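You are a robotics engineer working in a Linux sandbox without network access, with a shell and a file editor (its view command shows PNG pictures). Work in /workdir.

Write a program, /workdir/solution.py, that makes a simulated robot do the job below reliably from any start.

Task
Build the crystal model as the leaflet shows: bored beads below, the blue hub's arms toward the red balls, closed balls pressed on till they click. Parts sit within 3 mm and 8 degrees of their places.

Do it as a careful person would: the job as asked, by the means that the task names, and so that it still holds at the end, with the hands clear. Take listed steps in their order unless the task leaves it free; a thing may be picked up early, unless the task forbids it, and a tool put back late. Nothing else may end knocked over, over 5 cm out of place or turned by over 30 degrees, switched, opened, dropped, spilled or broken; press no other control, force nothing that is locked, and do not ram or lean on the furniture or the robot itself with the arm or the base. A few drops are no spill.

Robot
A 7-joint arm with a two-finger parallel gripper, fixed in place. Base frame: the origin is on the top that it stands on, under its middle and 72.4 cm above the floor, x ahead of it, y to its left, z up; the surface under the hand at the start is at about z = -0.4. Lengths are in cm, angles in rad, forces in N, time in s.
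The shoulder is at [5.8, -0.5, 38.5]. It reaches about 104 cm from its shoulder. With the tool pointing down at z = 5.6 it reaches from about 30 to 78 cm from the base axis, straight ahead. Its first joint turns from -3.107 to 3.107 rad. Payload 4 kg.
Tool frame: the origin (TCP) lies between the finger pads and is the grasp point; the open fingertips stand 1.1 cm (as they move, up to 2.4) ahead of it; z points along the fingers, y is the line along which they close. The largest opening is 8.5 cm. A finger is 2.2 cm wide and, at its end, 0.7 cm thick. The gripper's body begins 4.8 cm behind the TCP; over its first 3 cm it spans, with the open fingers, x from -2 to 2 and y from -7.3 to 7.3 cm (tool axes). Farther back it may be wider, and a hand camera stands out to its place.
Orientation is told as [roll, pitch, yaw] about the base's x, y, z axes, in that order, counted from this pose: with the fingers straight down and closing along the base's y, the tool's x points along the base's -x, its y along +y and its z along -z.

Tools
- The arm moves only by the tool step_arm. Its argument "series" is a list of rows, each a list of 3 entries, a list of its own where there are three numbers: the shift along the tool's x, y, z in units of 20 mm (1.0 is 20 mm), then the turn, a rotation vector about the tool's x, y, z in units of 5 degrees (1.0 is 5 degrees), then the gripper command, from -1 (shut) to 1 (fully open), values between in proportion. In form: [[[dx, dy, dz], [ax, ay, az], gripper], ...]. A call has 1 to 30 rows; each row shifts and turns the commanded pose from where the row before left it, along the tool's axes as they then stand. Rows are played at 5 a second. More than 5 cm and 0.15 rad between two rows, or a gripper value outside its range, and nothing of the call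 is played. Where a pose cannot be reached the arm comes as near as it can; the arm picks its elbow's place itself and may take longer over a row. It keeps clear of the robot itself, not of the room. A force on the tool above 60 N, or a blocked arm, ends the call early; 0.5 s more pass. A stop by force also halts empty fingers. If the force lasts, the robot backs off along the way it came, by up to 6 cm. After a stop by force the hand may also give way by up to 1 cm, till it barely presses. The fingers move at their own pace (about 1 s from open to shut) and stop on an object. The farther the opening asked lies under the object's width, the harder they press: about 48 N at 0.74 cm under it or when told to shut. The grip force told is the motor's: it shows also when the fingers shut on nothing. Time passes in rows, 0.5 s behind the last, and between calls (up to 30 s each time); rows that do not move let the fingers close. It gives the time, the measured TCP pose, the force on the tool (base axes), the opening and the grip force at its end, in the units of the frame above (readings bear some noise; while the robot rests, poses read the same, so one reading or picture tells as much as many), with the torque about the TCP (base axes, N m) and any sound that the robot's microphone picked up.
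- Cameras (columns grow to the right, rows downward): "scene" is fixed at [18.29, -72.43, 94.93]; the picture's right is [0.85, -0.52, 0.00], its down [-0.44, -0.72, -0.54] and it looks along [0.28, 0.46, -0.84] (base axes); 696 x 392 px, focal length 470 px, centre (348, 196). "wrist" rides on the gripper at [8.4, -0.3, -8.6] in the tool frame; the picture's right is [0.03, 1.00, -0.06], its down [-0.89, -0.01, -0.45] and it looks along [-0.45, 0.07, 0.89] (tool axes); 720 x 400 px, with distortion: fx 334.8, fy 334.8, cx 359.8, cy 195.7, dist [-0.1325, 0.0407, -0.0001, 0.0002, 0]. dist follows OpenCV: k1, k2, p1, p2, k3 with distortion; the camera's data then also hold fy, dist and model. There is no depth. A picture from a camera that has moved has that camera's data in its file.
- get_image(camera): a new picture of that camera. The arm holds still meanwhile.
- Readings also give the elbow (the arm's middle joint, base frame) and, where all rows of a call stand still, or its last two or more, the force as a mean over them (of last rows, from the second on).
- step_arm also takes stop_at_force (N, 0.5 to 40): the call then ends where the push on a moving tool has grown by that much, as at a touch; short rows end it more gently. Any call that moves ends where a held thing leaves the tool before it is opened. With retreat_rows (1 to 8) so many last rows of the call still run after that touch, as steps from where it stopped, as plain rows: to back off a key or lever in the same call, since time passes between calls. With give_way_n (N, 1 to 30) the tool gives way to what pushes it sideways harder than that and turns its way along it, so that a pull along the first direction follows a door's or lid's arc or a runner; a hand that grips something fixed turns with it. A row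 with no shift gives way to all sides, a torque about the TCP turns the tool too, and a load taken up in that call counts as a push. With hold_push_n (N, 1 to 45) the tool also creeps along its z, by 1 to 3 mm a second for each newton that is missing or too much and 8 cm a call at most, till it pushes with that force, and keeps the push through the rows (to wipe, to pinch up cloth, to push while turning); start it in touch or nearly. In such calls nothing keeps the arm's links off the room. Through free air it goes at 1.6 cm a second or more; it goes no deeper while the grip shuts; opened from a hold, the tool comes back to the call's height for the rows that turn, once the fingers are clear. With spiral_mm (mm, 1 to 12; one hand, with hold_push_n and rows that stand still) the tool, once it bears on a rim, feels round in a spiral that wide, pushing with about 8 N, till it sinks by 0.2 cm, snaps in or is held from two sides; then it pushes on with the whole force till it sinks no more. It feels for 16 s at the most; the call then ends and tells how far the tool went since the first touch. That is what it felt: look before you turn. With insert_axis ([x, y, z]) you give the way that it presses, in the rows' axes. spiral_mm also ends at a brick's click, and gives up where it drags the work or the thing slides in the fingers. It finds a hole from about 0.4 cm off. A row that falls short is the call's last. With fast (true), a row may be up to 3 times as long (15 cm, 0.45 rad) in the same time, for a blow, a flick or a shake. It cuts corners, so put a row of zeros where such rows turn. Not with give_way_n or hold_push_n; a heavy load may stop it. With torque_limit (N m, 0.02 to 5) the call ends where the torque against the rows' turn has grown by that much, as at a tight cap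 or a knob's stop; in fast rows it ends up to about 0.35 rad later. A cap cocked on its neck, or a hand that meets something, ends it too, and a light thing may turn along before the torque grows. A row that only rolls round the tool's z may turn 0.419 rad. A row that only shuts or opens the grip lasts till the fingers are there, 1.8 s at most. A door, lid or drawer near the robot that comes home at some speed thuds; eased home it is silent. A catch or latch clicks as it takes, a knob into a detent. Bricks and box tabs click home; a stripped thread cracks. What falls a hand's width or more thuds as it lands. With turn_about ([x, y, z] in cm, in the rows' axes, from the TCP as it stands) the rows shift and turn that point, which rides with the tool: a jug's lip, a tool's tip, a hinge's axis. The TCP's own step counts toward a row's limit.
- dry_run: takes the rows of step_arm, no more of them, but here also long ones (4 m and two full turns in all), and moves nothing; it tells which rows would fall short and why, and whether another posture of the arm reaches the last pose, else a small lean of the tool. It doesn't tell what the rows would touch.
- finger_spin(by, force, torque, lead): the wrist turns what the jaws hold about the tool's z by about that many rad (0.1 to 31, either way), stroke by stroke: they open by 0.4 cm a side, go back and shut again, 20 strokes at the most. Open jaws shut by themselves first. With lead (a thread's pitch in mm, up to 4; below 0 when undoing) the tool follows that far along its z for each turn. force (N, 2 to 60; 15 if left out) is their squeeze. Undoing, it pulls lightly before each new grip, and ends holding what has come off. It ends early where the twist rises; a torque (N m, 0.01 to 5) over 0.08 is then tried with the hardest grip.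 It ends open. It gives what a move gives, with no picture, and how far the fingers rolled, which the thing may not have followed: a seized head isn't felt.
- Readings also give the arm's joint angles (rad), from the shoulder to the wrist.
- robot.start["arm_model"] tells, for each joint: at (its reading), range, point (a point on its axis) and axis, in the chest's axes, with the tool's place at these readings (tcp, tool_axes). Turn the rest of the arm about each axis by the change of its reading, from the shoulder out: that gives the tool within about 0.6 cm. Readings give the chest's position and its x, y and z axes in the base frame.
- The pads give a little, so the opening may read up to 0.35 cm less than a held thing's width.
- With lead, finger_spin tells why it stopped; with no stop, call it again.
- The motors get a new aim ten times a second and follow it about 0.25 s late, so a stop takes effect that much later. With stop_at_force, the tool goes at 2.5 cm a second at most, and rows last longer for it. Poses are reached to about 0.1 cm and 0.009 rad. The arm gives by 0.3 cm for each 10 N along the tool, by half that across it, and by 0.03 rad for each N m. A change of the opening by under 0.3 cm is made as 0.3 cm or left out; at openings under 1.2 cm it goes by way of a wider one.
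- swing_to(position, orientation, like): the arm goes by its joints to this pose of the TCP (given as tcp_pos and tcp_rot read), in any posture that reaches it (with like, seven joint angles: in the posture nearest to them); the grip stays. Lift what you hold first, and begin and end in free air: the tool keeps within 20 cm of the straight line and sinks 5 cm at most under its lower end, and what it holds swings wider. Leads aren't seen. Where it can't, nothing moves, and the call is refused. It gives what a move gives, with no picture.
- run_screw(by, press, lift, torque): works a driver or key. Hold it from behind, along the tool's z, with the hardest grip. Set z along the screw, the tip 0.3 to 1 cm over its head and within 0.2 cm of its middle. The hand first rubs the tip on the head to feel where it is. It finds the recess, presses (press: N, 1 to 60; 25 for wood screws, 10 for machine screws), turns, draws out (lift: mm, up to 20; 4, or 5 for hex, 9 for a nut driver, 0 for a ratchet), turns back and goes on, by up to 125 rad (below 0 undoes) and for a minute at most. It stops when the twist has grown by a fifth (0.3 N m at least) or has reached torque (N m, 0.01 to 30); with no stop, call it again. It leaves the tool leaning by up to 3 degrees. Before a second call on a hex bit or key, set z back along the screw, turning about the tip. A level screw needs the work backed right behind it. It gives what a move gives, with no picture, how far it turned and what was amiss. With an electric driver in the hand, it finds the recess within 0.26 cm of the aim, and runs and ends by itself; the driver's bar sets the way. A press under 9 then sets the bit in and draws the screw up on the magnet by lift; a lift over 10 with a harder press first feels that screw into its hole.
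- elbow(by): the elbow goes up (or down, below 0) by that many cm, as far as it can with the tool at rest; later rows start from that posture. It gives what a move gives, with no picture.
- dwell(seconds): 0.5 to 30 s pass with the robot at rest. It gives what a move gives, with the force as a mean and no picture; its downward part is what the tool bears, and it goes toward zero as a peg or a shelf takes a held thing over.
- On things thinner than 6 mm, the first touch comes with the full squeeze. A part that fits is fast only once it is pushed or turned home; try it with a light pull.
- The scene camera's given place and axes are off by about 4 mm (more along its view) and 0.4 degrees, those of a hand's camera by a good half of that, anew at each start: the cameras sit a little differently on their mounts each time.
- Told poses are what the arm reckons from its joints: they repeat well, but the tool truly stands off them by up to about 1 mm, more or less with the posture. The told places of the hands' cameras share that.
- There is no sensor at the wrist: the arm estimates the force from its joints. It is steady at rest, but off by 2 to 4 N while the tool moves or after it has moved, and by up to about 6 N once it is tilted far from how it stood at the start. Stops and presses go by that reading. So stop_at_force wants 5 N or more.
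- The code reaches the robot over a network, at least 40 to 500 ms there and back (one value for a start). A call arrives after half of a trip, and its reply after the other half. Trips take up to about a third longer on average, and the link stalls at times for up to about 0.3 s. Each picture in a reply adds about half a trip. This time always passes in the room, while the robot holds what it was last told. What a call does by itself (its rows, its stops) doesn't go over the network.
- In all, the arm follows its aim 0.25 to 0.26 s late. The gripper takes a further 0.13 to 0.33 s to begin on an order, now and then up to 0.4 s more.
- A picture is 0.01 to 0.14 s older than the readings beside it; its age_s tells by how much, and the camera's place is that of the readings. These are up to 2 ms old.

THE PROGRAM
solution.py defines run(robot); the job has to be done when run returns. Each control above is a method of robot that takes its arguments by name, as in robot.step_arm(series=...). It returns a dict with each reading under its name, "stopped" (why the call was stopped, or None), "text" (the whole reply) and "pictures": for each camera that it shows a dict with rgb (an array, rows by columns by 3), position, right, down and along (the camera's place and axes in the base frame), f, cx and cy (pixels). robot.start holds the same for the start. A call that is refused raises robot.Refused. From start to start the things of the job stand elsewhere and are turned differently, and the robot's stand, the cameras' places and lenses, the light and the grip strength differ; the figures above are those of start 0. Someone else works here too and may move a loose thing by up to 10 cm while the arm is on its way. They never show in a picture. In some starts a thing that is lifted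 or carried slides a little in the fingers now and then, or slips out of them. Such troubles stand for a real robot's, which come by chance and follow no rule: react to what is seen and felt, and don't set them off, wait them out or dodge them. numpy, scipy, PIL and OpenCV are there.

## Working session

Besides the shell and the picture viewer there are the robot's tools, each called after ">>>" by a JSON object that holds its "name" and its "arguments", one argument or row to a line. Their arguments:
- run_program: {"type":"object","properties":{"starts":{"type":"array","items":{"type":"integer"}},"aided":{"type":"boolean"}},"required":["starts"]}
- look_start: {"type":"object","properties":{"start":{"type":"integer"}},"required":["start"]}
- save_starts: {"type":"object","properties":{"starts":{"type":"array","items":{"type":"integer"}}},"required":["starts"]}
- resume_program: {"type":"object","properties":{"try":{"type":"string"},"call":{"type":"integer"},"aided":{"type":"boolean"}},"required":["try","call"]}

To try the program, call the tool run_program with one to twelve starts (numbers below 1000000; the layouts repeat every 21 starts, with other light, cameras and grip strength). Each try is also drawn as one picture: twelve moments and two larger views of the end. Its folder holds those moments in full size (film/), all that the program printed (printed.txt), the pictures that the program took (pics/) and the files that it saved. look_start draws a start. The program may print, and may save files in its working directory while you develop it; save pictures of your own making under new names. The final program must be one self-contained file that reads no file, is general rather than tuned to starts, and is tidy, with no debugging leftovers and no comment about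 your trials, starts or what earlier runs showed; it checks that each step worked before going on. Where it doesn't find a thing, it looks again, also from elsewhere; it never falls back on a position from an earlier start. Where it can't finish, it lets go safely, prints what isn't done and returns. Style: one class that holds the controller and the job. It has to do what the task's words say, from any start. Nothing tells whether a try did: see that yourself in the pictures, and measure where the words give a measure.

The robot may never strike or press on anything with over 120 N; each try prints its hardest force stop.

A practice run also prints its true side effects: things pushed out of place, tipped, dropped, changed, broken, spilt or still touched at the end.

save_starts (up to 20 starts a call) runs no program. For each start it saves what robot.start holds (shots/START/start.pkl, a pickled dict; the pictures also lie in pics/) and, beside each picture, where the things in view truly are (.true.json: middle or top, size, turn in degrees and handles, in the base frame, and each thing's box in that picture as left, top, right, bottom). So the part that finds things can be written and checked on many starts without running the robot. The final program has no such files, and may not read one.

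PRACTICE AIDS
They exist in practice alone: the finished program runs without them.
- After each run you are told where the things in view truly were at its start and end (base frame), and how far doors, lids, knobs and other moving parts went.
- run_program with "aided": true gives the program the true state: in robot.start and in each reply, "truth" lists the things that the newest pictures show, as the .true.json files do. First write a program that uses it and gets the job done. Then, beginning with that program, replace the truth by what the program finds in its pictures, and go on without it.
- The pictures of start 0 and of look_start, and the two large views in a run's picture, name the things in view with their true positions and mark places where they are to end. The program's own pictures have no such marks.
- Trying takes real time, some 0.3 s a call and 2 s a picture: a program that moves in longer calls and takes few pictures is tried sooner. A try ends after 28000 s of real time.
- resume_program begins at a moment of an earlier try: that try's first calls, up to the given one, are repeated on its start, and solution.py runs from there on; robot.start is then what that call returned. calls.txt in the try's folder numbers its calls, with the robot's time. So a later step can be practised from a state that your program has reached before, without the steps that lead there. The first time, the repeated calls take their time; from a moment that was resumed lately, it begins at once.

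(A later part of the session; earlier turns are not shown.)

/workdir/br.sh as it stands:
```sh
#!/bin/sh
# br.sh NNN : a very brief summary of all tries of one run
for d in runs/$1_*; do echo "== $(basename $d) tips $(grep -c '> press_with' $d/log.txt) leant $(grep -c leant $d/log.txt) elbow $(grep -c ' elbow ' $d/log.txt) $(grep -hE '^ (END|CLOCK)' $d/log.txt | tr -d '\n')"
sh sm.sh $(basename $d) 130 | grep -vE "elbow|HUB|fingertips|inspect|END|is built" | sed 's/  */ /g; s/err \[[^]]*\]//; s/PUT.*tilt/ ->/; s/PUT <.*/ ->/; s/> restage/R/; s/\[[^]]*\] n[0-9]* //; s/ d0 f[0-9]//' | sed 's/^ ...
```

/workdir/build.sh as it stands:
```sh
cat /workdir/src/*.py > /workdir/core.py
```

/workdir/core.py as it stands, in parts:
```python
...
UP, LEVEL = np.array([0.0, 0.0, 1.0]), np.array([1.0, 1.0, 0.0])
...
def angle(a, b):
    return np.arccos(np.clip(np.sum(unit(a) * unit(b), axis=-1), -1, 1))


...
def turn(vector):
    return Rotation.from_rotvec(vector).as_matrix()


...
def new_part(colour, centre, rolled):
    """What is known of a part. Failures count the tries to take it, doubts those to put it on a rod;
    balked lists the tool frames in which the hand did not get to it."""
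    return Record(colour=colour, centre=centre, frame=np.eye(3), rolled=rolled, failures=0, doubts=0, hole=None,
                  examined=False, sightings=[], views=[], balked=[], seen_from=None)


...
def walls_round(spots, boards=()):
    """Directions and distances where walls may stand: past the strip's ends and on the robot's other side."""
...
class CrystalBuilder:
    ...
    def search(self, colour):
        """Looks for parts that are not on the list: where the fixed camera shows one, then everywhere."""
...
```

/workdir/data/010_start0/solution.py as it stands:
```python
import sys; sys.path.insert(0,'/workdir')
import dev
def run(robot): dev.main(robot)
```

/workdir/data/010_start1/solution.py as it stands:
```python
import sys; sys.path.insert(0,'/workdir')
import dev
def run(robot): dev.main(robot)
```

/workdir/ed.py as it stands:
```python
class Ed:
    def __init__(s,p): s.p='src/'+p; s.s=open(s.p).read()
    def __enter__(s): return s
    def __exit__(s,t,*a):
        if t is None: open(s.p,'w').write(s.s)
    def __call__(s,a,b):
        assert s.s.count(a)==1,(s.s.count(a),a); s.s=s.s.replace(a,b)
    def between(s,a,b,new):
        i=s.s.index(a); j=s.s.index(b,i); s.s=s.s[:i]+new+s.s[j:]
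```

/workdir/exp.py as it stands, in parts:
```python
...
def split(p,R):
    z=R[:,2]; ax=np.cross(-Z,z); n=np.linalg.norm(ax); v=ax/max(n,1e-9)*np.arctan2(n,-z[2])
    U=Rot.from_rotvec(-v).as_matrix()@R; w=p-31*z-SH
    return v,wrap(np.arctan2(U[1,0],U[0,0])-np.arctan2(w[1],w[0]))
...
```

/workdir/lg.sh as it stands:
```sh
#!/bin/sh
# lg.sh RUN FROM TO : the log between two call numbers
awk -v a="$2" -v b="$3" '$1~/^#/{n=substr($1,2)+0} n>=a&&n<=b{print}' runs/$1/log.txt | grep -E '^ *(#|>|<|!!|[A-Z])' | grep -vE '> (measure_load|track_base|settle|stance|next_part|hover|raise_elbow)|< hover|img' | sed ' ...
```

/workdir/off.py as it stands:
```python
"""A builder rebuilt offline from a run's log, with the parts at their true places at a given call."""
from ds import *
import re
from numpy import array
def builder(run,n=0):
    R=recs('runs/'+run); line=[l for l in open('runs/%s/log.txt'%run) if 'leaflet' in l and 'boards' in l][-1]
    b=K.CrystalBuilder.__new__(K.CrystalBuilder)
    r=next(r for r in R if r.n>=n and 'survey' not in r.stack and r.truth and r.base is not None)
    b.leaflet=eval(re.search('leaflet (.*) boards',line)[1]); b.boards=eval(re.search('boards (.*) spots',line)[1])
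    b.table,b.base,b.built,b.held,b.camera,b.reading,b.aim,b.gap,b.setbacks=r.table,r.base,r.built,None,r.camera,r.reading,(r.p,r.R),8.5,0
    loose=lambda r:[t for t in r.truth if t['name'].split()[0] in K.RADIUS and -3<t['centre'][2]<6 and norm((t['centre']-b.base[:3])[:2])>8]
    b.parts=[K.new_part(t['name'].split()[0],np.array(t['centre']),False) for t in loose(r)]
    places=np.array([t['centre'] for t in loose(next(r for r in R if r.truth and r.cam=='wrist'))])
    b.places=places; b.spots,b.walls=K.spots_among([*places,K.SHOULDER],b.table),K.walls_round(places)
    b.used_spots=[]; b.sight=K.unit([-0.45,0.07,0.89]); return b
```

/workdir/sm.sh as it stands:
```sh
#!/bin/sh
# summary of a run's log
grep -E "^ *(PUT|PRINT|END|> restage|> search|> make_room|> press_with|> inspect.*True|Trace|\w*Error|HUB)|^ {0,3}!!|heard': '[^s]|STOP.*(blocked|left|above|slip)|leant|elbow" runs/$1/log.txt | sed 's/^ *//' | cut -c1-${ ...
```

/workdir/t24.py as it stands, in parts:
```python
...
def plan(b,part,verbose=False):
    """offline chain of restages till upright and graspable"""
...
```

```bash
cd /workdir && sh br.sh 038 3000
```

```text
== 038_start610 tips 3 leant 0 elbow 33  CLOCK 1377.1 END built 15 cpu 49
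!! the fingers missed the part;!! a part is not where it was;R <blue hole None>; -> 0;R <red hole None>; -> 0;R <red hole None>;;!! a part slipped out of the fingers;R <red hole 112>; -> 0;R <green hole None>; -> 0;R <green hole 74>; -> 58;R <green hole 118>; -> 0;
```

```bash
cd /workdir && cat t25.py; sed -n 1,200p dev.py | cut -c1-220; grep -c "does not go on" runs/03[0-48]_*/log.txt | grep -v ":0"; grep -c "slipped out" runs/03[0-48]_*/log.txt | grep -v ":0"; ls -d runs/03[0-48]_* | wc -l
```

```text
import os; os.environ['OMP_NUM_THREADS']=os.environ['OPENBLAS_NUM_THREADS']='1'
from t24 import *
from multiprocessing import Pool
def job(run):
    b=builder(run,0); rng=np.random.default_rng(int(run[-3:])); out=[]; orig=list(b.parts)
    while len(out)<30:
        k=rng.integers(len(orig)); src=orig[k]
        p=K.new_part(src.colour,src.centre,True); b.parts=[o for o in orig if o is not src]
        bl=[x for x in b.blocks() if x[2][0]<150]
        h=K.resting_height(p.colour) if p.colour!='blue' else 2.35; R=K.RADIUS[p.colour] if p.colour!='blue' else 3.0
        d=K.heading(rng.uniform(0,6.3)); L=rng.exponential(12) if p.colour!='blue' else 4
        def at(s):
            c=(src.centre+d*s)*K.LEVEL+(b.table+h)*K.UP
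            on=any((np.abs((c-x[:3])@K.turn(x[3]*K.UP))[:2]<K.BOARD_HALF).all() for x in b.boards)
            return c+on*1.2*K.UP
        ok=[s for s in np.arange(0,L,0.1) if K.gaps_to(bl,np.r_[at(s),R][None])[0]>-0.13]
        if not ok: continue
        p.centre=at(ok[-1])
        if p.centre@b.walls[-1][0]<min(b.places@b.walls[-1][0])-4: continue
        tilt=61 if p.colour=='blue' else rng.choice([0,60,78,90,102,124,146])
        p.frame=K.turn(rng.uniform(0,6.3)*K.UP)@K.turn([0,np.radians(tilt),0])@K.turn(np.pi/4*K.UP); p.sightings=[1,2]
        b.parts.append(p); t=time.process_time(); c=p.centre; gs=[K.gaps_to([x],np.r_[c,R][None],limit=15.)[0] for x in bl]; j=int(np.argmin(gs))
        import copy; snap=copy.deepcopy(b); ch=plan(b,p); ("X" in ch or len(ch)>3) and pickle.dump(snap,open("v/case_%s_%d.pkl"%(run[-3:],len(out)),"wb")); out.append((run,p.colour,c,tilt,ch,time.process_time()-t,gs[j],bl[j][2],min(gs[:9]),norm((c-K.SHOULDER)[:2]),norm((c-b.base[:3])[:2])))
    return out
if __name__=='__main__':
    runs=[d.split('/')[1] for d in sorted(glob.glob('runs/033_*'))]
    with Pool(os.cpu_count()) as P: res=sum(P.map(job,runs),[])
    import collections
    print(len(res),collections.Counter('X' if 'X' in r[4] else len(r[4]) for r in res),'cpu max %.1f'%max(r[5] for r in res))
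    for r in res:
        if 'X' in r[4] or len(r[4])>3: print(r[0][-3:],r[1],r[2].round(0),r[3],r[4],'t%.0f gap %.1f to'%(r[5],r[6]),r[7].round(0),'stand %.0f r %.0f base %.0f'%r[8:])
"""Development wrapper: logs every call and, when aided, compares with the truth."""
import sys, time, traceback, pickle, builtins, os
import numpy as np
from numpy.linalg import norm
import core as K
np.set_printoptions(precision=2,suppress=True,linewidth=220)
STD=['stopped','text','clock','tcp_pos','tcp_rot','ft_force','wrist_torque','finger_gap','grasp_force','joint angles','elbow',"joints allow a turn about the tool's z of",'chest position','chest axes','truth','pictures','
def main(robot,job=None):
    LOG=open('log.txt','w'); depth=[0]; REC=open('rec.pkl','wb'); stack=[]
    def log(*a): print('  '*depth[0],*a,file=LOG,flush=True)
    class R:
        start=robot.start; Refused=robot.Refused; truth=robot.start.get('truth'); n=0
        def step_arm(s,series,**kw):
            o=robot.step_arm(series=series,**kw); s.n+=1
            log('#%d'%s.n,'t%.0f'%o['clock'],len(series),o['tcp_pos'],o['tcp_rot'],'F',o['ft_force'],'g',o['finger_gap'],o['grasp_force'],'q',np.round(o['joint angles'],1) if len(series)>4 and not kw else '',('STOP '+o['
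            return o
        def dry_run(s,series):
            o=robot.dry_run(series=series); s.n+=1
            if 'row' in str(o.get('would fall short')) or s.n<4: log('#%d DRY'%s.n,len(series),{k:v for k,v in o.items() if k not in STD},o['text'][:200])
            return o
        def get_image(s,camera):
            o=robot.get_image(camera=camera); s.n+=1; s.truth=o.get('truth'); log('#%d img'%s.n,camera)
            pickle.dump(dict(n=s.n,cam=camera,reading={k:v for k,v in b.reading.items() if k not in('pictures','truth')},truth=s.truth,held=b.held and (b.held.colour,b.held.centre,b.held.frame),built=list(b.built),mount=
            return o
        def __getattr__(s,name):
            def f(**kw):
                s.n+=1; o=getattr(robot,name)(**kw); M=K.SHOULDER+K.wrist_and_elbow(*b.aim)[1]; log('#%d'%s.n,name,'%.1f'%kw.get('by',0),'t%.0f'%o['clock'],'dev %.1f -> %.1f'%(norm(M-b.reading['elbow']),norm(M-o['elbow']
            return f
    r=R()
    def true(p,word=''):
        th=[t for t in r.truth or [] if word in t['name']]
        if not th: return ''
        t=min(th,key=lambda t:norm(np.array(t['centre'])-p))
        return 'TRUE %s err %s yaw %s tilt %s'%(t['name'],p-t['centre'],t['yaw'],t['tilt'])
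    def show(a):
        if isinstance(a,K.Record):
            if hasattr(a,'sightings'): return '<%s %s n%d hole %s d%d f%d>'%(a.colour,a.centre,len(a.sightings),None if a.hole is None else round(np.degrees(K.angle(a.hole,K.UP))),a.doubts,a.failures)
            return 'view'
        if isinstance(a,np.ndarray): return str(a) if a.size<8 else 'z'+str(a[:,2]) if a.shape==(3,3) else 'arr'
        if isinstance(a,tuple): return '('+','.join(show(x) for x in a)+')'
        if isinstance(a,float): return '%.2f'%a
        return str(a) if isinstance(a,(str,int,tuple,bool,np.bool_,type(None))) else type(a).__name__
    def after(s,name):
        if name=='survey':
            log('mount',s.mount.round(3).tolist(),'table %.2f'%s.table,'base',s.base,'leaflet',s.leaflet,'boards',s.boards,'spots',len(s.spots))
            for p in s.parts: log(show(p))
        if name=='calibrate_camera': log('mount',s.mount[:3],np.degrees(s.mount[3:6]),'%.2f table %.2f'%(s.mount[6],s.table))
        if name=='track_base': log('BASE',s.base[:3],'%.2f'%np.degrees(s.base[3]),true(s.base[:3]+7.2*K.UP,'base'))
        if name in('measure_load','pick') and s.held:
            p,f=s.pose(); log('LOAD',s.held.centre,'lean %.0f'%np.degrees(K.angle(f[:,2],-K.UP)),true(p+f@s.held.centre,s.held.colour))
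        if name=='hub_error': log('HUB',[(t['yaw'],t['tilt']) for t in r.truth or [] if 'hub' in t['name'] or 'base' in t['name']])
        if name=='settle' and s.held:
            p,f=s.pose(); log('AT',p+f@s.held.centre,true(p+f@s.held.centre,s.held.colour))
        if name=='put_down': log('PUT',show(s.parts[-1]),true(s.parts[-1].centre,s.parts[-1].colour))
        if name=='add': c,rod,h=s.built[-1]; log('ADDED',s.built[-1],true(s.place_of(rod,h),c),'cpu %.0f'%time.process_time())
    class B(K.CrystalBuilder): pass
    QUIET='raise_elbow carry_low list_parts wanted __init__ pose rows follow move grip route place_of blocks gaps in_line_of_sight picture look loose_sightings notice has_gone sweep agreed_balls check_load grasps set_dow
    def wrap(name,f):
        def g(s,*a,**kw):
            log('>',name,*[show(x) for x in a+tuple(kw.values())]); depth[0]+=1; stack.append(name)
            try: o=f(s,*a,**kw)
            except RuntimeError as e: log('!!',e); raise
            finally: depth[0]-=1; stack.pop()
            if o is not None and name!='look_at' or o is None and name=='look_at': log('<',name,show(o))
            after(s,name); return o
        return g
    for name,f in vars(K.CrystalBuilder).items():
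        if callable(f) and name not in QUIET and not getattr(f,'__code__').co_flags&32: setattr(B,name,wrap(name,f))
    fb=K.fit_base
    def fit_base(*a,**kw):
        o=fb(*a,**kw); log('fit_base d',o[0][:3]-a[1][:3],'%.2f'%np.degrees(o[0][3]-a[1][3]),'share %.2f'%o[1]); return o
    K.fit_base=fit_base
    K.print=lambda *a:(log('PRINT',*a),builtins.print(str(a[0])[:90]))
    b=B(r)
    try: job(b,log,true) if job else b.build()
    except Exception: log(traceback.format_exc()); print(traceback.format_exc()[-160:])
    log('CLOCK',b.reading['clock'])
    log('END built',len(b.built),'cpu %.0f'%time.process_time())
runs/030_start401/log.txt:2
runs/030_start412/log.txt:2
runs/031_start412/log.txt:2
runs/033_start506/log.txt:2
runs/034_start506/log.txt:2
runs/034_start517/log.txt:2
runs/030_start400/log.txt:4
runs/030_start407/log.txt:1
runs/030_start408/log.txt:4
runs/033_start506/log.txt:3
runs/033_start507/log.txt:4
runs/033_start509/log.txt:4
runs/034_start519/log.txt:3
runs/038_start610/log.txt:4
35
```

```bash
cd /workdir && grep -h "does not go on" runs/03[0-48]_*/log.txt | sed 's/^ *//' | uniq; cat t24.py; cat > t30.py <<'E'
from off import *
import collections
rows=[]
for d in sorted(glob.glob('runs/03[3468]_*')):
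    run=d.split('/')[1]
    b=builder(run,0); back=K.walls_round(b.places,b.boards)[-1][0]; edge=min(b.places@back)
    out=[]
    for l in open(d+'/log.txt'):
        m=re.search(r'PUT <(\w+) \[([^]]*)\]',l)
        if m: c=np.array(m[2].split(),float); out.append(round(c@back-edge))
    print(run,'width %.0f'%np.ptp(b.places@back),'robot %.0f'%(-edge),'base %.0f'%(b.base[:3]@back-edge),out)
E
python t30.py
```

```text
!! a red ball does not go on its rod
from off import *
import time
from itertools import islice
def plan(b,part,verbose=False):
    """offline chain of restages till upright and graspable"""
    chain=[]; b.used_spots=[]
    for step in range(7):
        if part.frame[2,2]>0.999 and any(b.grasps(part,K.tool_frames(K.YAWS,K.LEANS[:3],[0]))): return chain
        needed=K.shortest_turn(part.frame[:,2],K.UP)
        tilts=[0.0]+[t for t in K.STEADY_TILTS if t<norm(needed)-0.3 and part.colour!='blue']
        for tilt in dict.fromkeys(tilts+[norm(needed)]):
            then=K.turn(needed-tilt*K.unit(needed)); got=None
            for g in islice(b.grasps(part,K.ALL_GRASPS,then),30):
                h=K.in_hand(part,*g); b.aim=(g[0]+20*K.UP,K.TOOL_DOWN); s=next(b.set_downs(h,then@g[1],part),None)
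                if s: got=s; break
            if got: break
        else: return chain+['X']
        part.centre=got[0]+got[1]@h.centre; part.frame=got[1]@h.frame
        b.used_spots.append(part.centre)
        if tilt<0.3: part.frame=np.eye(3)
        chain.append('%d@(%.0f,%.0f)'%(np.degrees(tilt),*part.centre[:2]) if verbose else int(np.degrees(tilt)))
    return chain
if __name__=='__main__':
    b=builder('033_start509',215); hub=[p for p in b.parts if p.colour=='blue'][0]; c=hub.centre
    for az in range(0,360,45):
        hub.centre=c; hub.frame=K.turn(np.radians(az)*K.UP)@K.turn([0,np.radians(61),0])@K.turn(np.pi/4*K.UP); t=time.time()
        print(az,plan(b,hub,True),'%.1f'%(time.time()-t),end='; ')
    print()
    b=builder('033_start506',440); ball=[p for p in b.parts if p.colour=='red'][0]; c=ball.centre
    for tilt in (81,124,180):
      for az in range(0,360,90):
        ball.centre=c; ball.frame=K.turn(np.radians(az)*K.UP)@K.turn([0,np.radians(tilt-.1),0]); t=time.time()
        print(tilt,az,*plan(b,ball,True),'%.1f'%(time.time()-t),end='; ')
      print()
033_start502 width 34 robot 31 base 21 []
033_start503 width 24 robot 39 base 9 [28]
033_start504 width 29 robot 39 base 12 [31, 26, 4]
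033_start505 width 25 robot 40 base 14 [6, 23, 6, 6, 6]
033_start506 width 30 robot 37 base 17 [30, 30, 3, 30, 30, 2, 2, 2, 2, 2, 6, 30, 6, 6]
033_start507 width 25 robot 40 base 15 [25, 26, 25, 25, 26, 25, 25]
033_start508 width 25 robot 36 base 7 [2, 2, 20]
033_start509 width 25 robot 33 base 15 [23]
033_start510 width 25 robot 35 base 16 [2, 1]
033_start511 width 32 robot 46 base 15 [29]
033_start512 width 23 robot 39 base 7 [24, 26, 25, 26]
033_start513 width 28 robot 35 base 19 [24, 4, 2, 24]
034_start506 width 30 robot 37 base 17 [30, 31, 28, 6, 2, 3]
034_start509 width 26 robot 33 base 15 [23, 2, 23]
034_start514 width 26 robot 39 base 9 [25, 25, 23]
034_start515 width 32 robot 39 base 18 [34, 34, 29, 34, 34]
034_start516 width 26 robot 33 base 20 [23, 0]
034_start517 width 26 robot 34 base 7 [26, 8]
034_start518 width 27 robot 40 base 13 [3, 26, 26]
034_start519 width 26 robot 40 base 8 [27, 24, 27]
036_start520 width 24 robot 36 base 15 [27, 2, 3]
036_start521 width 27 robot 42 base 16 [29, 3, 29, 7, 8]
038_start610 width 25 robot 40 base 14 [1, 6, 24, 6, 0, 1]
```

```bash
cd /workdir && cp core.py v/core_037.py && cat > t31.py <<'E'
import os; os.environ['OMP_NUM_THREADS']=os.environ['OPENBLAS_NUM_THREADS']='1'
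from t24 import *
from multiprocessing import Pool
def job(run):
    b=builder(run,0); b.walls=K.walls_round(b.places,b.boards); rng=np.random.default_rng(int(run[-3:])); out=[]; orig=list(b.parts); back=b.walls[-1][0]; edge=min(b.places@back)
    got=[]; sd=b.set_downs
    def spy(*a):
        for s in sd(*a):
            got.append(((s[0]+1.15*s[1][:,2])@back-edge,s[1][:,2]@back)); yield s
    b.set_downs=spy
    for src in orig:
        if src.colour=='blue': continue
        p=K.new_part(src.colour,src.centre,True); b.parts=[o for o in orig if o is not src]+[p]
        tilt=rng.choice([0,60,78,90,102,124,146])
        p.frame=K.turn(rng.uniform(0,6.3)*K.UP)@K.turn([0,np.radians(tilt),0]); p.sightings=[1,2]; got=[]
        out.append((plan(b,p),got))
    return out
if __name__=='__main__':
    runs=[d.split('/')[1] for d in sorted(glob.glob('runs/03[348]_*'))]
    with Pool(os.cpu_count()) as P: res=sum(P.map(job,runs),[])
    import collections
    print(len(res),collections.Counter('X' if 'X' in r[0] else len(r[0]) for r in res))
    g=np.array(sum([r[1] for r in res],[])); print(np.histogram2d(g[:,0],g[:,1],[[-5,4,8,14,20,50],[-1,-.4,.4,1]])[0])
E
time python t31.py
PYTHONPATH=. python - <<'E'
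from ed import Ed
with Ed('e_builder.py') as r:
    r("""        costs -= (spots + 15 * frames[..., 2]) @ self.walls[-1][0] / 40
""","""        inward = self.walls[-1][0]
        costs += np.exp((min(self.spots @ inward) - spots @ inward) / 8) - (spots + 15 * frames[..., 2]) @ inward / 40
""")
E
sh build.sh; python t31.py
```

```text
294 Counter({2: 131, 1: 124, 0: 25, 3: 12, 'X': 2})
[[  4.  44. 118.]
 [  0.   1.  20.]
 [  1.   3.  12.]
 [  1.   4.   0.]
 [ 10.  91. 113.]]
294 Counter({2: 130, 1: 124, 0: 25, 3: 13, 'X': 2})
[[  3.  31.  93.]
 [  0.   5.  31.]
 [  1.   6.  19.]
 [  1.   4.   0.]
 [ 14.  98. 117.]]
real	1m23.673s
user	2m12.512s
sys	0m17.330s
```

```bash
cd /workdir && PYTHONPATH=. python - <<'E'
from ed import Ed
with Ed('e_builder.py') as r:
    r("""        # A ball that gets away rolls on as the fingers point, and that should not be over the table's open side.
        inward = self.walls[-1][0]
        costs += np.exp((min(self.spots @ inward) - spots @ inward) / 8) - (spots + 15 * frames[..., 2]) @ inward / 40
""","""        # A ball that gets away rolls on as the fingers point, and that should not be over the table's open side.
        inward = self.walls[-1][0]
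        costs += 2.5 * np.exp((min(self.spots @ inward) - spots @ inward) / 8)
        costs -= (spots + 15 * frames[..., 2]) @ inward / 40
""")
E
sh build.sh; python t31.py
```

```text
294 Counter({2: 126, 1: 124, 0: 25, 3: 16, 'X': 2, 5: 1})
[[  2.   9.  75.]
 [  0.   3.  30.]
 [  1.  10.  20.]
 [  0.   5.   0.]
 [ 13. 140. 121.]]
```

```bash
cd /workdir && PYTHONPATH=. python - <<'E'
from ed import Ed
with Ed('e_builder.py') as r:
    r("costs += 2.5 * np.exp(","costs += 2 * np.exp(")
    r('''        """The loose part that is most likely to be of this kind."""
''','''        """The loose part that is most likely to be of this kind; one that has rolled may hide its bore."""
''')
    r("""                unfit = 8 + 90 * part.examined if part.hole is None else 4 * (angle(part.hole, UP) > 0.25)
""","""                unfit = 8 + 95 * part.examined if part.hole is None else 4 * (angle(part.hole, UP) > 0.25)
                unfit -= 0.6 * min(unfit, 8) * part.rolled
""")
E
sh build.sh; sed -n '/def next_part/,/return part/p' core.py; sh lg.sh 038_start610 0 900 200 | grep -B12 -A3 "fingers missed" | head -40
```

```text
    def next_part(self, colour, kind):
        """The loose part that is most likely to be of this kind; one that has rolled may hide its bore."""
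        def cost(part):
            if kind == "bead":
                unfit = 8 + 95 * part.examined if part.hole is None else 4 * (angle(part.hole, UP) > 0.25)
                unfit -= 0.6 * min(unfit, 8) * part.rolled
            else:
                unfit = 4 * (part.hole is not None)
            return (unfit + 5 * part.doubts + part.failures + (len(part.sightings) < 2)
                    + norm(part.centre - self.base[:3]) / 100)

        parts = [part for part in self.parts if part.colour == colour]
        if min(map(cost, parts), default=99) > (4 if len(parts) < self.wanted(colour) else 90):
            self.search(colour)
        part = min((part for part in self.parts if part.colour == colour), key=cost, default=None)
        if part is None or cost(part) > 90:
            for part in self.parts:
                part.examined = False
            raise RuntimeError(f"no {colour} {kind} was found")
        return part
> add blue hub (0,0) 9.40
> fetch blue hub arr
< next_part <blue [ 55.32 -43.51 2.81] n6 hole None d0 f0>
< stance z[0. 0. 1.]
> pick <blue [ 55.32 -43.51 2.81] n6 hole None d0 f1> generator
#174 t306 7 [55.4 -43.41 12.7] [-0.005 -0.001 2.604] F [-1.0 -0.8 -0.8] g 4.2 0.0 q [-0.8 1.1 -0.1 0.9 0.1 1.1 0.1] 
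#176 t310 1 [55.27 -43.41 12.67] [-0.005 -0.001 2.602] F [-0.4 -0.6 -0.5] g 2.59 0.1 q 
#177 t313 3 [55.32 -43.5 7.62] [-0.005 -0.001 2.602] F [-0.3 -1.2 -0.4] g 2.59 0.0 q 
#178 t314 1 [55.32 -43.49 6.65] [-0.005 -0.001 2.602] F [0.0 -0.6 -0.8] g 2.59 0.0 q 
#179 t316 1 [55.33 -43.49 6.64] [-0.005 -0.001 2.602] F [0.0 -0.5 -0.9] g 0.0 34.2 q 
#180 t318 1 [55.33 -43.49 6.64] [-0.005 -0.001 2.602] F [-0.1 -0.5 -0.8] g 2.59 0.0 q 
#181 t319 3 [55.34 -43.44 12.66] [-0.005 -0.001 2.602] F [-0.9 0.3 -0.7] g 2.59 0.2 q 
!! the fingers missed the part
> add blue hub (0,0) 9.40
> fetch blue hub arr
< next_part <blue [ 55.33 -43.51 2.79] n7 hole None d0 f1>
```

```bash
cd /workdir && PYTHONPATH=. python - <<'E'
from ed import Ed
with Ed('e_builder.py') as r:
    r("""                unfit = 8 + 95 * part.examined if part.hole is None else 4 * (angle(part.hole, UP) > 0.25)
                unfit -= 0.6 * min(unfit, 8) * part.rolled
""","""                unfit = 8 if part.hole is None else 4 * (angle(part.hole, UP) > 0.25)
                unfit = unfit * (0.4 if part.rolled else 1) + 90 * (part.hole is None and part.examined)
""")
E
sh build.sh; cat solution.py
```

```text
import sys
sys.path.insert(0,'/workdir')
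import dev
def run(robot):
    dev.main(robot)
```

>>> {"name": "run_program", "arguments": {
  "starts": [610,400,408,312,506,507],
  "aided": true
}}

```text
start 610: the program ran to its end; ended at 2414 s after 1443 calls; force stops 0; side effects: xt red ball3 on the floor; picture: runs/039_start610/film.png
truly, at the start (base frame, cm): crystal model base middle [37.0, -28.3, 6.4], turned -6.0 degrees; green bead middle [11.6, -32.4, 0.7], turned 131.0 degrees; green bead middle [20.3, -22.1, 1.9], turned -47.0 degrees; green bead middle [27.5, -40.3, 0.7], turned 73.0 degrees; green bead middle [38.5, -40.6, 0.7], turned -156.0 degrees; red bead middle [5.7, -39.5, 0.5], turned 177.0 degrees; blue hub middle [55.3, -43.5, 2.8], turned -98.0 degrees; green ball middle [0.0, -26.6, 2.0], turned 145.0 degrees; green ball middle [6.7, -16.6, 2.0], turned 118.0 degrees; green ball middle [47.1, -33.4, 0.8], turned -86.0 degrees; green ball middle [71.5, -42.2, 0.8], turned -180.0 degrees; red ball middle [15.2, -16.7, 1.8], turned -119.0 degrees; red ball middle [0.8, -37.2, 0.6], turned -165.0 degrees; red ball middle [79.6, -33.6, 0.6], turned 82.0 degrees; red ball middle [58.9, -37.2, 1.8], turned -142.0 degrees; red ball middle [54.4, -19.9, 0.6], turned 63.0 degrees
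truly, at the end (base frame, cm): crystal model base middle [37.0, -28.3, 6.4], turned -6.0 degrees; green bead middle [42.5, -23.8, 3.6], turned 170.0 degrees; green bead middle [41.4, -33.7, 3.6], turned -57.0 degrees; green bead middle [31.5, -32.7, 3.6], turned 104.0 degrees; green bead middle [32.6, -22.8, 3.6], turned -143.0 degrees; red bead middle [37.1, -28.3, 3.6], turned -137.0 degrees; blue hub middle [37.0, -28.2, 8.5], turned -95.0 degrees; green ball middle [0.0, -26.6, 2.0], turned 145.0 degrees; green ball middle [6.7, -16.6, 2.0], turned 118.0 degrees; green ball middle [47.1, -33.4, 0.8], turned -86.0 degrees; green ball middle [71.5, -42.2, 0.8], turned -180.0 degrees; red ball middle [36.5, -33.2, 8.6], turned 150.0 degrees; red ball middle [32.0, -27.7, 8.6], turned 138.0 degrees; red ball middle [42.0, -28.8, 8.6], turned -38.0 degrees; red ball middle [37.5, -23.3, 8.6], turned 56.0 degrees; peg board middle [62.7, -31.5, 0.9], turned -5.0 degrees
Not done: no red ball was found; no red ball on the rod at (0, 0); no green ball on the ro

start 400: the program ran to its end; ended at 820 s after 673 calls; force stops 0; side effects: none; picture: runs/039_start400/film.png
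truly, at the start (base frame, cm): crystal model base middle [37.0, -28.3, 6.4], turned -6.0 degrees; green bead middle [11.6, -32.4, 0.7], turned 131.0 degrees; green bead middle [20.3, -22.1, 1.9], turned -47.0 degrees; green bead middle [27.5, -40.3, 0.7], turned 73.0 degrees; green bead middle [38.5, -40.6, 0.7], turned -156.0 degrees; red bead middle [5.7, -39.5, 0.5], turned 177.0 degrees; blue hub middle [55.3, -43.5, 2.8], turned -98.0 degrees; green ball middle [0.0, -26.6, 2.0], turned 145.0 degrees; green ball middle [6.7, -16.6, 2.0], turned 118.0 degrees; green ball middle [47.1, -33.4, 0.8], turned -86.0 degrees; green ball middle [71.5, -42.2, 0.8], turned -180.0 degrees; red ball middle [15.2, -16.7, 1.8], turned -119.0 degrees; red ball middle [0.8, -37.2, 0.6], turned -165.0 degrees; red ball middle [79.6, -33.6, 0.6], turned 82.0 degrees; red ball middle [58.9, -37.2, 1.8], turned -142.0 degrees; red ball middle [54.4, -19.9, 0.6], turned 63.0 degrees
truly, at the end (base frame, cm): crystal model base middle [36.6, -28.0, 6.4], turned -7.0 degrees; green bead middle [42.2, -23.6, 3.6], turned 176.0 degrees; green bead middle [41.0, -33.6, 3.6], turned -41.0 degrees; green bead middle [31.1, -32.3, 3.6], turned 104.0 degrees; green bead middle [32.3, -22.4, 3.6], turned -148.0 degrees; red bead middle [36.6, -28.0, 3.6], turned -126.0 degrees; blue hub middle [36.6, -28.0, 8.5], turned -97.0 degrees; green ball middle [32.3, -22.4, 13.6], turned -155.0 degrees; green ball middle [40.9, -33.6, 13.6], turned -156.0 degrees; green ball middle [42.2, -23.6, 13.6], turned 151.0 degrees; green ball middle [31.0, -32.3, 13.6], turned 158.0 degrees; red ball middle [41.6, -28.6, 8.6], turned -139.0 degrees; red ball middle [36.0, -32.9, 8.6], turned -14.0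 degrees; red ball middle [36.6, -28.0, 13.6], turned 154.0 degrees; red ball middle [31.6, -27.3, 8.6], turned -91.0 degrees; red ball middle [37.2, -23.0, 8.6], turned 62.0 degrees
The model is built.

start 408: the program ran to its end; ended at 792 s after 627 calls; force stops 0; side effects: none; picture: runs/039_start408/film.png
truly, at the start (base frame, cm): crystal model base middle [49.2, -27.1, 6.4], turned -24.0 degrees; green bead middle [20.4, -33.6, 0.8], turned -136.0 degrees; green bead middle [27.3, -13.0, 0.8], turned 173.0 degrees; green bead middle [64.5, -24.6, 0.8], turned -14.0 degrees; green bead middle [87.2, -33.8, 0.8], turned -27.0 degrees; red bead middle [65.8, -34.3, 1.7], turned 64.0 degrees; blue hub middle [72.7, -51.4, 2.8], turned 11.0 degrees; green ball middle [5.1, -24.0, 0.8], turned 66.0 degrees; green ball middle [64.5, -40.2, 2.0], turned 164.0 degrees; green ball middle [53.5, -46.6, 0.8], turned 99.0 degrees; green ball middle [27.7, -21.4, 2.0], turned -15.0 degrees; red ball middle [31.8, -25.4, 1.8], turned 55.0 degrees; red ball middle [6.5, -32.0, 0.6], turned -29.0 degrees; red ball middle [58.7, -48.4, 0.6], turned 176.0 degrees; red ball middle [85.4, -47.4, 0.6], turned 176.0 degrees; red ball middle [48.1, -43.3, 0.6], turned 102.0 degrees
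truly, at the end (base frame, cm): crystal model base middle [49.2, -27.1, 6.4], turned -24.0 degrees; green bead middle [51.7, -33.7, 3.6], turned -77.0 degrees; green bead middle [42.6, -29.7, 3.6], turned -178.0 degrees; green bead middle [46.6, -20.5, 3.6], turned -13.0 degrees; green bead middle [55.7, -24.6, 3.6], turned 43.0 degrees; red bead middle [49.2, -27.2, 3.6], turned 58.0 degrees; blue hub middle [49.2, -27.1, 8.5], turned 156.0 degrees; green ball middle [5.1, -24.0, 0.8], turned 66.0 degrees; green ball middle [35.1, -12.5, 0.8], turned 136.0 degrees; green ball middle [37.6, -17.5, 0.8], turned -161.0 degrees; green ball middle [27.7, -21.4, 2.0], turned -15.0 degrees; red ball middle [44.6, -25.1, 8.7], turned 91.0 degrees; red ball middle [53.7, -29.1, 8.7], turned 18.0 degrees; red ball middle [47.1, -31.7, 8.7], turned -103.0 degrees; red ball middle [58.0, -31.9, 0.6], turned -91.0 degrees; red ball middle [51.2, -22.5, 8.7], turned 65.0 degrees
Not done: no grasp reaches a red ball; no red ball on the rod at (0, 0); no green ball on

start 312: the program ran to its end; ended at 777 s after 638 calls; force stops 0; side effects: none; picture: runs/039_start312/film.png
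truly, at the start (base frame, cm): crystal model base middle [38.5, -5.0, 7.0], turned -47.0 degrees; green bead middle [43.0, 17.5, 2.5], turned -179.0 degrees; green bead middle [20.5, -28.3, 1.3], turned 90.0 degrees; green bead middle [9.2, -34.2, 2.5], turned 63.0 degrees; green bead middle [28.6, 13.4, 1.3], turned 171.0 degrees; red bead middle [24.5, 3.0, 1.1], turned 38.0 degrees; blue hub middle [42.4, 30.4, 4.6], turned 69.0 degrees; green ball middle [55.0, 27.7, 2.6], turned -155.0 degrees; green ball middle [6.1, -14.9, 1.4], turned 117.0 degrees; green ball middle [63.9, 23.4, 1.4], turned 135.0 degrees; green ball middle [12.9, -28.5, 2.6], turned -83.0 degrees; red ball middle [17.5, -5.1, 1.2], turned 31.0 degrees; red ball middle [34.2, -18.6, 1.2], turned -164.0 degrees; red ball middle [60.4, 34.1, 1.2], turned 128.0 degrees; red ball middle [15.4, -18.7, 2.4], turned 143.0 degrees; red ball middle [57.0, 12.4, 1.2], turned -61.0 degrees
truly, at the end (base frame, cm): crystal model base middle [38.3, -5.0, 7.0], turned -48.0 degrees; green bead middle [31.2, -4.7, 4.2], turned 140.0 degrees; green bead middle [45.4, -5.4, 4.2], turned 107.0 degrees; green bead middle [38.0, -12.0, 4.2], turned 126.0 degrees; green bead middle [38.7, 2.1, 4.2], turned 161.0 degrees; red bead middle [38.4, -5.0, 4.2], turned -22.0 degrees; blue hub middle [38.4, -5.0, 9.1], turned 42.0 degrees; green ball middle [31.3, -4.6, 14.2], turned 163.0 degrees; green ball middle [45.4, -5.3, 14.2], turned 153.0 degrees; green ball middle [38.0, -12.1, 14.2], turned 87.0 degrees; green ball middle [38.7, 2.1, 14.2], turned -5.0 degrees; red ball middle [38.3, -5.0, 14.2], turned 81.0 degrees; red ball middle [42.0, -1.6, 9.2], turned -158.0 degrees; red ball middle [34.6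, -8.3, 9.2], turned 112.0 degrees; red ball middle [41.7, -8.7, 9.2], turned -164.0 degrees; red ball middle [35.0, -1.3, 9.2], turned -95.0 degrees
The model is built.

start 506: the program ran to its end; ended at 1158 s after 810 calls; force stops 0; side effects: none; picture: runs/039_start506/film.png
truly, at the start (base frame, cm): crystal model base middle [31.6, -31.1, 6.6], turned -21.0 degrees; green bead middle [-8.8, -23.4, 1.0], turned 77.0 degrees; green bead middle [15.8, -17.4, 1.0], turned -45.0 degrees; green bead middle [26.4, -43.8, 1.0], turned -124.0 degrees; green bead middle [68.8, -51.8, 1.0], turned -130.0 degrees; red bead middle [1.0, -26.1, 2.0], turned -70.0 degrees; blue hub middle [48.6, -49.9, 3.0], turned 87.0 degrees; green ball middle [12.1, -41.7, 1.0], turned -148.0 degrees; green ball middle [-8.2, -35.3, 1.0], turned -48.0 degrees; green ball middle [70.3, -31.1, 1.0], turned -79.0 degrees; green ball middle [59.0, -50.3, 1.0], turned -30.0 degrees; red ball middle [14.5, -33.3, 2.0], turned 76.0 degrees; red ball middle [-1.0, -38.6, 0.8], turned 166.0 degrees; red ball middle [42.9, -30.4, 0.8], turned -117.0 degrees; red ball middle [62.0, -38.7, 2.0], turned 73.0 degrees; red ball middle [58.4, -34.7, 2.0], turned 68.0 degrees
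truly, at the end (base frame, cm): crystal model base middle [31.6, -30.8, 6.6], turned -21.0 degrees; green bead middle [34.5, -37.3, 3.8], turned 133.0 degrees; green bead middle [25.2, -33.8, 3.8], turned -14.0 degrees; green bead middle [28.7, -24.4, 3.8], turned -111.0 degrees; green bead middle [38.1, -27.9, 3.8], turned -36.0 degrees; red bead middle [31.6, -30.9, 3.8], turned 2.0 degrees; blue hub middle [31.6, -30.8, 8.7], turned 70.0 degrees; green ball middle [28.7, -24.4, 13.9], turned -115.0 degrees; green ball middle [38.1, -27.9, 13.9], turned 23.0 degrees; green ball middle [34.5, -37.3, 13.9], turned -106.0 degrees; green ball middle [25.2, -33.8, 13.9], turned -44.0 degrees; red ball middle [33.4, -26.2, 8.9], turned 111.0 degrees; red ball middle [31.6, -30.8, 13.9], turned 95.0 degrees; red ball middle [36.3, -32.6, 8.9], turned -16.0 degrees; red ball middle [29.9, -35.5, 8.9], turned 69.0 degrees; red ball middle [27.0, -29.1, 8.9], turned 49.0 degrees
The model is built.

start 507: the program ran to its end; ended at 1017 s after 853 calls; force stops 0; side effects: none; picture: runs/039_start507/film.png
truly, at the start (base frame, cm): crystal model base middle [26.5, 28.6, 7.1], turned 102.0 degrees; green bead middle [28.8, 3.2, 2.6], turned -144.0 degrees; green bead middle [16.5, 11.1, 1.4], turned -79.0 degrees; green bead middle [39.1, -6.9, 1.4], turned -39.0 degrees; green bead middle [23.8, -3.9, 2.6], turned 104.0 degrees; red bead middle [38.9, 4.8, 1.2], turned -166.0 degrees; blue hub middle [40.6, 53.9, 3.5], turned -111.0 degrees; green ball middle [31.5, 16.8, 1.5], turned 95.0 degrees; green ball middle [39.9, 23.7, 1.5], turned 5.0 degrees; green ball middle [34.2, 52.0, 2.7], turned -73.0 degrees; green ball middle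 [42.2, 40.1, 1.5], turned -171.0 degrees; red ball middle [36.4, 13.0, 2.5], turned -62.0 degrees; red ball middle [23.8, 64.3, 2.5], turned 125.0 degrees; red ball middle [27.9, 73.4, 1.3], turned 4.0 degrees; red ball middle [28.7, 41.9, 2.5], turned 130.0 degrees; red ball middle [19.0, 68.0, 1.3], turned 29.0 degrees
truly, at the end (base frame, cm): crystal model base middle [26.4, 28.4, 7.1], turned 102.0 degrees; green bead middle [30.2, 34.3, 4.3], turned -98.0 degrees; green bead middle [22.6, 22.5, 4.3], turned -91.0 degrees; green bead middle [20.4, 32.2, 4.3], turned 66.0 degrees; green bead middle [32.3, 24.6, 4.3], turned 50.0 degrees; red bead middle [26.3, 28.4, 4.3], turned -137.0 degrees; blue hub middle [26.3, 28.4, 9.2], turned -78.0 degrees; green ball middle [30.2, 34.3, 14.3], turned 120.0 degrees; green ball middle [20.4, 32.2, 14.3], turned 35.0 degrees; green ball middle [32.3, 24.6, 14.3], turned -90.0 degrees; green ball middle [22.5, 22.4, 14.3], turned -164.0 degrees; red ball middle [25.3, 33.3, 9.3], turned -23.0 degrees; red ball middle [21.5, 27.3, 9.3], turned 52.0 degrees; red ball middle [27.4, 23.5, 9.3], turned -73.0 degrees; red ball middle [31.2, 29.5, 9.3], turned 112.0 degrees; red ball middle [26.4, 28.4, 14.3], turned -130.0 degrees
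The model is built.
```

```bash
cd /workdir; sh br.sh 039 700; grep -n "slipped out" runs/039_start610/log.txt | head -3; awk '/^ *#/{l2=l1;l1=l;l=$0} /!! a part slipped/{if(l!=last){print l2; print l1; print l}; last=l}' runs/039_start610/log.txt runs/039_start408/log.txt | sed 's/^ *//' | cut -c1-230
```

```text
== 039_start312 tips 1 leant 0 elbow 12  CLOCK 776.8 END built 15 cpu 44
!! a part is not where it was;R <green hole 86>; -> 108;R <green hole 70>; -> 180;!! a part is not where it was;R <red hole None>; ->;R <red hole None>; -> 0;R <green hole None>; -> 0;

== 039_start400 tips 1 leant 0 elbow 19  CLOCK 820.0 END built 15 cpu 43
R <red hole None>; -> 0;R <red hole None>; -> 0;R <green hole None>; -> 0;R <green hole 73>; -> 58;R <green hole 117>; -> 0;

== 039_start408 tips 2 leant 0 elbow 20  CLOCK 792.1 END built 10 cpu 84
R <green hole 1>; -> 0;R <blue hole None>; -> 0;R <red hole None>;;!! a part slipped out of the fingers;R <red hole None>;> make_room <red hole None>;R <green hole None>;#486 t592 6 [64.69, -35.13, 8.7] [0.0, 0.002, 2.316] F [-0.1, -0.5, -0.2] g 0.0 22.8 q [-0.5 1.2 0.1 0.8 -0.1 1.2 -0.3] STOP s;!! a part slipped out of the fingers;R <red hole None>;> make_room <red hole None>;R <green hole 28>;#506 t618 8 [60.36, -33.49, 19.22] [-0.222, 0.295, -3.025] F [-1.2, -2.5, 0.3] g 0.0 29.3 q [-0.9 1. -0.3 1.1 -0.1 1.1 0.9] S;!! a part slipped out of the fingers;R <red hole None>;> make_room <red hole None>;R <green hole None>; -> 58;!! no grasp reaches a red ball;R <red hole None>;> make_room <red 

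== 039_start506 tips 3 leant 0 elbow 24  CLOCK 1157.8 END built 15 cpu 55
R <green hole 3>; -> 0;!! a red ball does not go on its rod; -> 61;R <red hole 51>; -> 107;R <red hole 67>; -> 61;R <red hole 114>; -> 0;R <red hole 116>; -> 0;

== 039_start507 tips 1 leant 0 elbow 33  CLOCK 1016.5 END built 15 cpu 54
R <green hole 3>; -> 0;R <green hole 2>; -> 0;R <red hole None>;#367 t448 7 [25.36, 66.68, 8.41] [0.021, 0.198, -1.342] F [2.3, 0.8, -0.1] g 0.0 32.2 q [ 1.1 1.1 -0.3 1. 0.2 0.8 0.4] STOP ;!! a part slipped out of the fingers;> search red;R <red hole None>; -> 71;R <red hole 102>; -> 0;R <red hole 72>; -> 75;R <red hole 100>; -> 0;

== 039_start610 tips 1 leant 0 elbow 140  CLOCK 2413.6 END built 10 cpu 89
;!! a part slipped out of the fingers;R <red hole None>; -> 0;R <red hole None>; -> 0;> search red;!! no red ball was found;> search red;!! no red ball was found;> search red;!! no red ball was found;> search red;!! no red ball was found;> search red;!! no red ball was found;> search red;!! no red ball was found;> search red;!! no red ball was found;> search red;!! no red ball was found;> search red;!! no red ball was found;> search red;!! no red ball was found;> search red;!! no red ball was found;> search red;!! no red ball was found;PRINT Not done: no red ball was found; no red ball on the rod at (0, 0); no green ball on the rod at (5, 5); no green ball on the ;

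520:       !! a part slipped out of the fingers
521:     !! a part slipped out of the fingers
522:   !! a part slipped out of the fingers
#258 t435 3 [58.84, -37.24, 8.73] [0.002, -0.005, 1.566] F [-0.6, 0.1, -0.8] g 2.48 1.1 q   
#260 t437 3 [58.4, -37.12, 8.7] [0.0, -0.005, 1.557] F [-0.7, -0.8, -0.9] g 0.0 31.0 q  STOP stopped in row 1: the held thing left the tool; the commanded pose is now the measured one {'heard': 'thud', 'stopped in row 1': 'the hel
#261 t439 1 [58.4, -37.11, 8.71] [0.0, -0.005, 1.557] F [-0.9, -0.4, -0.4] g 3.79 0.1 q   
#376 t467 7 [63.42, -29.37, 9.18] [0.002, 0.834, -1.915] F [-2.7, 0.2, -1.4] g 2.92 40.2 q [-0.9  1.6 -0.7  0.4 -0.1  1.5  2. ]  
#377 t469 2 [63.46, -29.27, 6.12] [0.0, 0.833, -1.918] F [-3.5, -1.3, -0.3] g 0.0 12.4 q  STOP stopped in row 2: the held thing left the tool; the commanded pose is now the measured one {'stopped in row 2': 'the held thing left th
#378 t470 1 [63.46, -29.27, 6.12] [0.0, 0.833, -1.918] F [-3.5, -1.3, -0.3] g 3.8 0.1 q   
#484 t591 2 [64.54, -40.11, 9.04] [-0.005, 0.002, 2.747] F [0.1, -1.6, -1.1] g 3.31 39.8 q   
#486 t592 6 [64.69, -35.13, 8.7] [0.0, 0.002, 2.316] F [-0.1, -0.5, -0.2] g 0.0 22.8 q [-0.5  1.2  0.1  0.8 -0.1  1.2 -0.3] STOP stopped in row 4: the held thing left the tool; the commanded pose is now the measured one {'stopped 
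#487 t594 1 [64.7, -35.14, 8.72] [0.0, 0.002, 2.316] F [0.0, 0.2, 0.2] g 4.16 0.1 q   
#505 t617 4 [67.33, -41.48, 19.17] [-0.003, 0.417, -2.489] F [-2.1, -0.2, -1.8] g 3.28 39.8 q   
#506 t618 8 [60.36, -33.49, 19.22] [-0.222, 0.295, -3.025] F [-1.2, -2.5, 0.3] g 0.0 29.3 q [-0.9  1.  -0.3  1.1 -0.1  1.1  0.9] STOP stopped in row 4: the held thing left the tool; the commanded pose is now the measured one {'hea
#507 t620 1 [60.34, -33.5, 19.19] [-0.222, 0.293, -3.025] F [-2.0, -2.5, 0.4] g 4.19 0.0 q   
```

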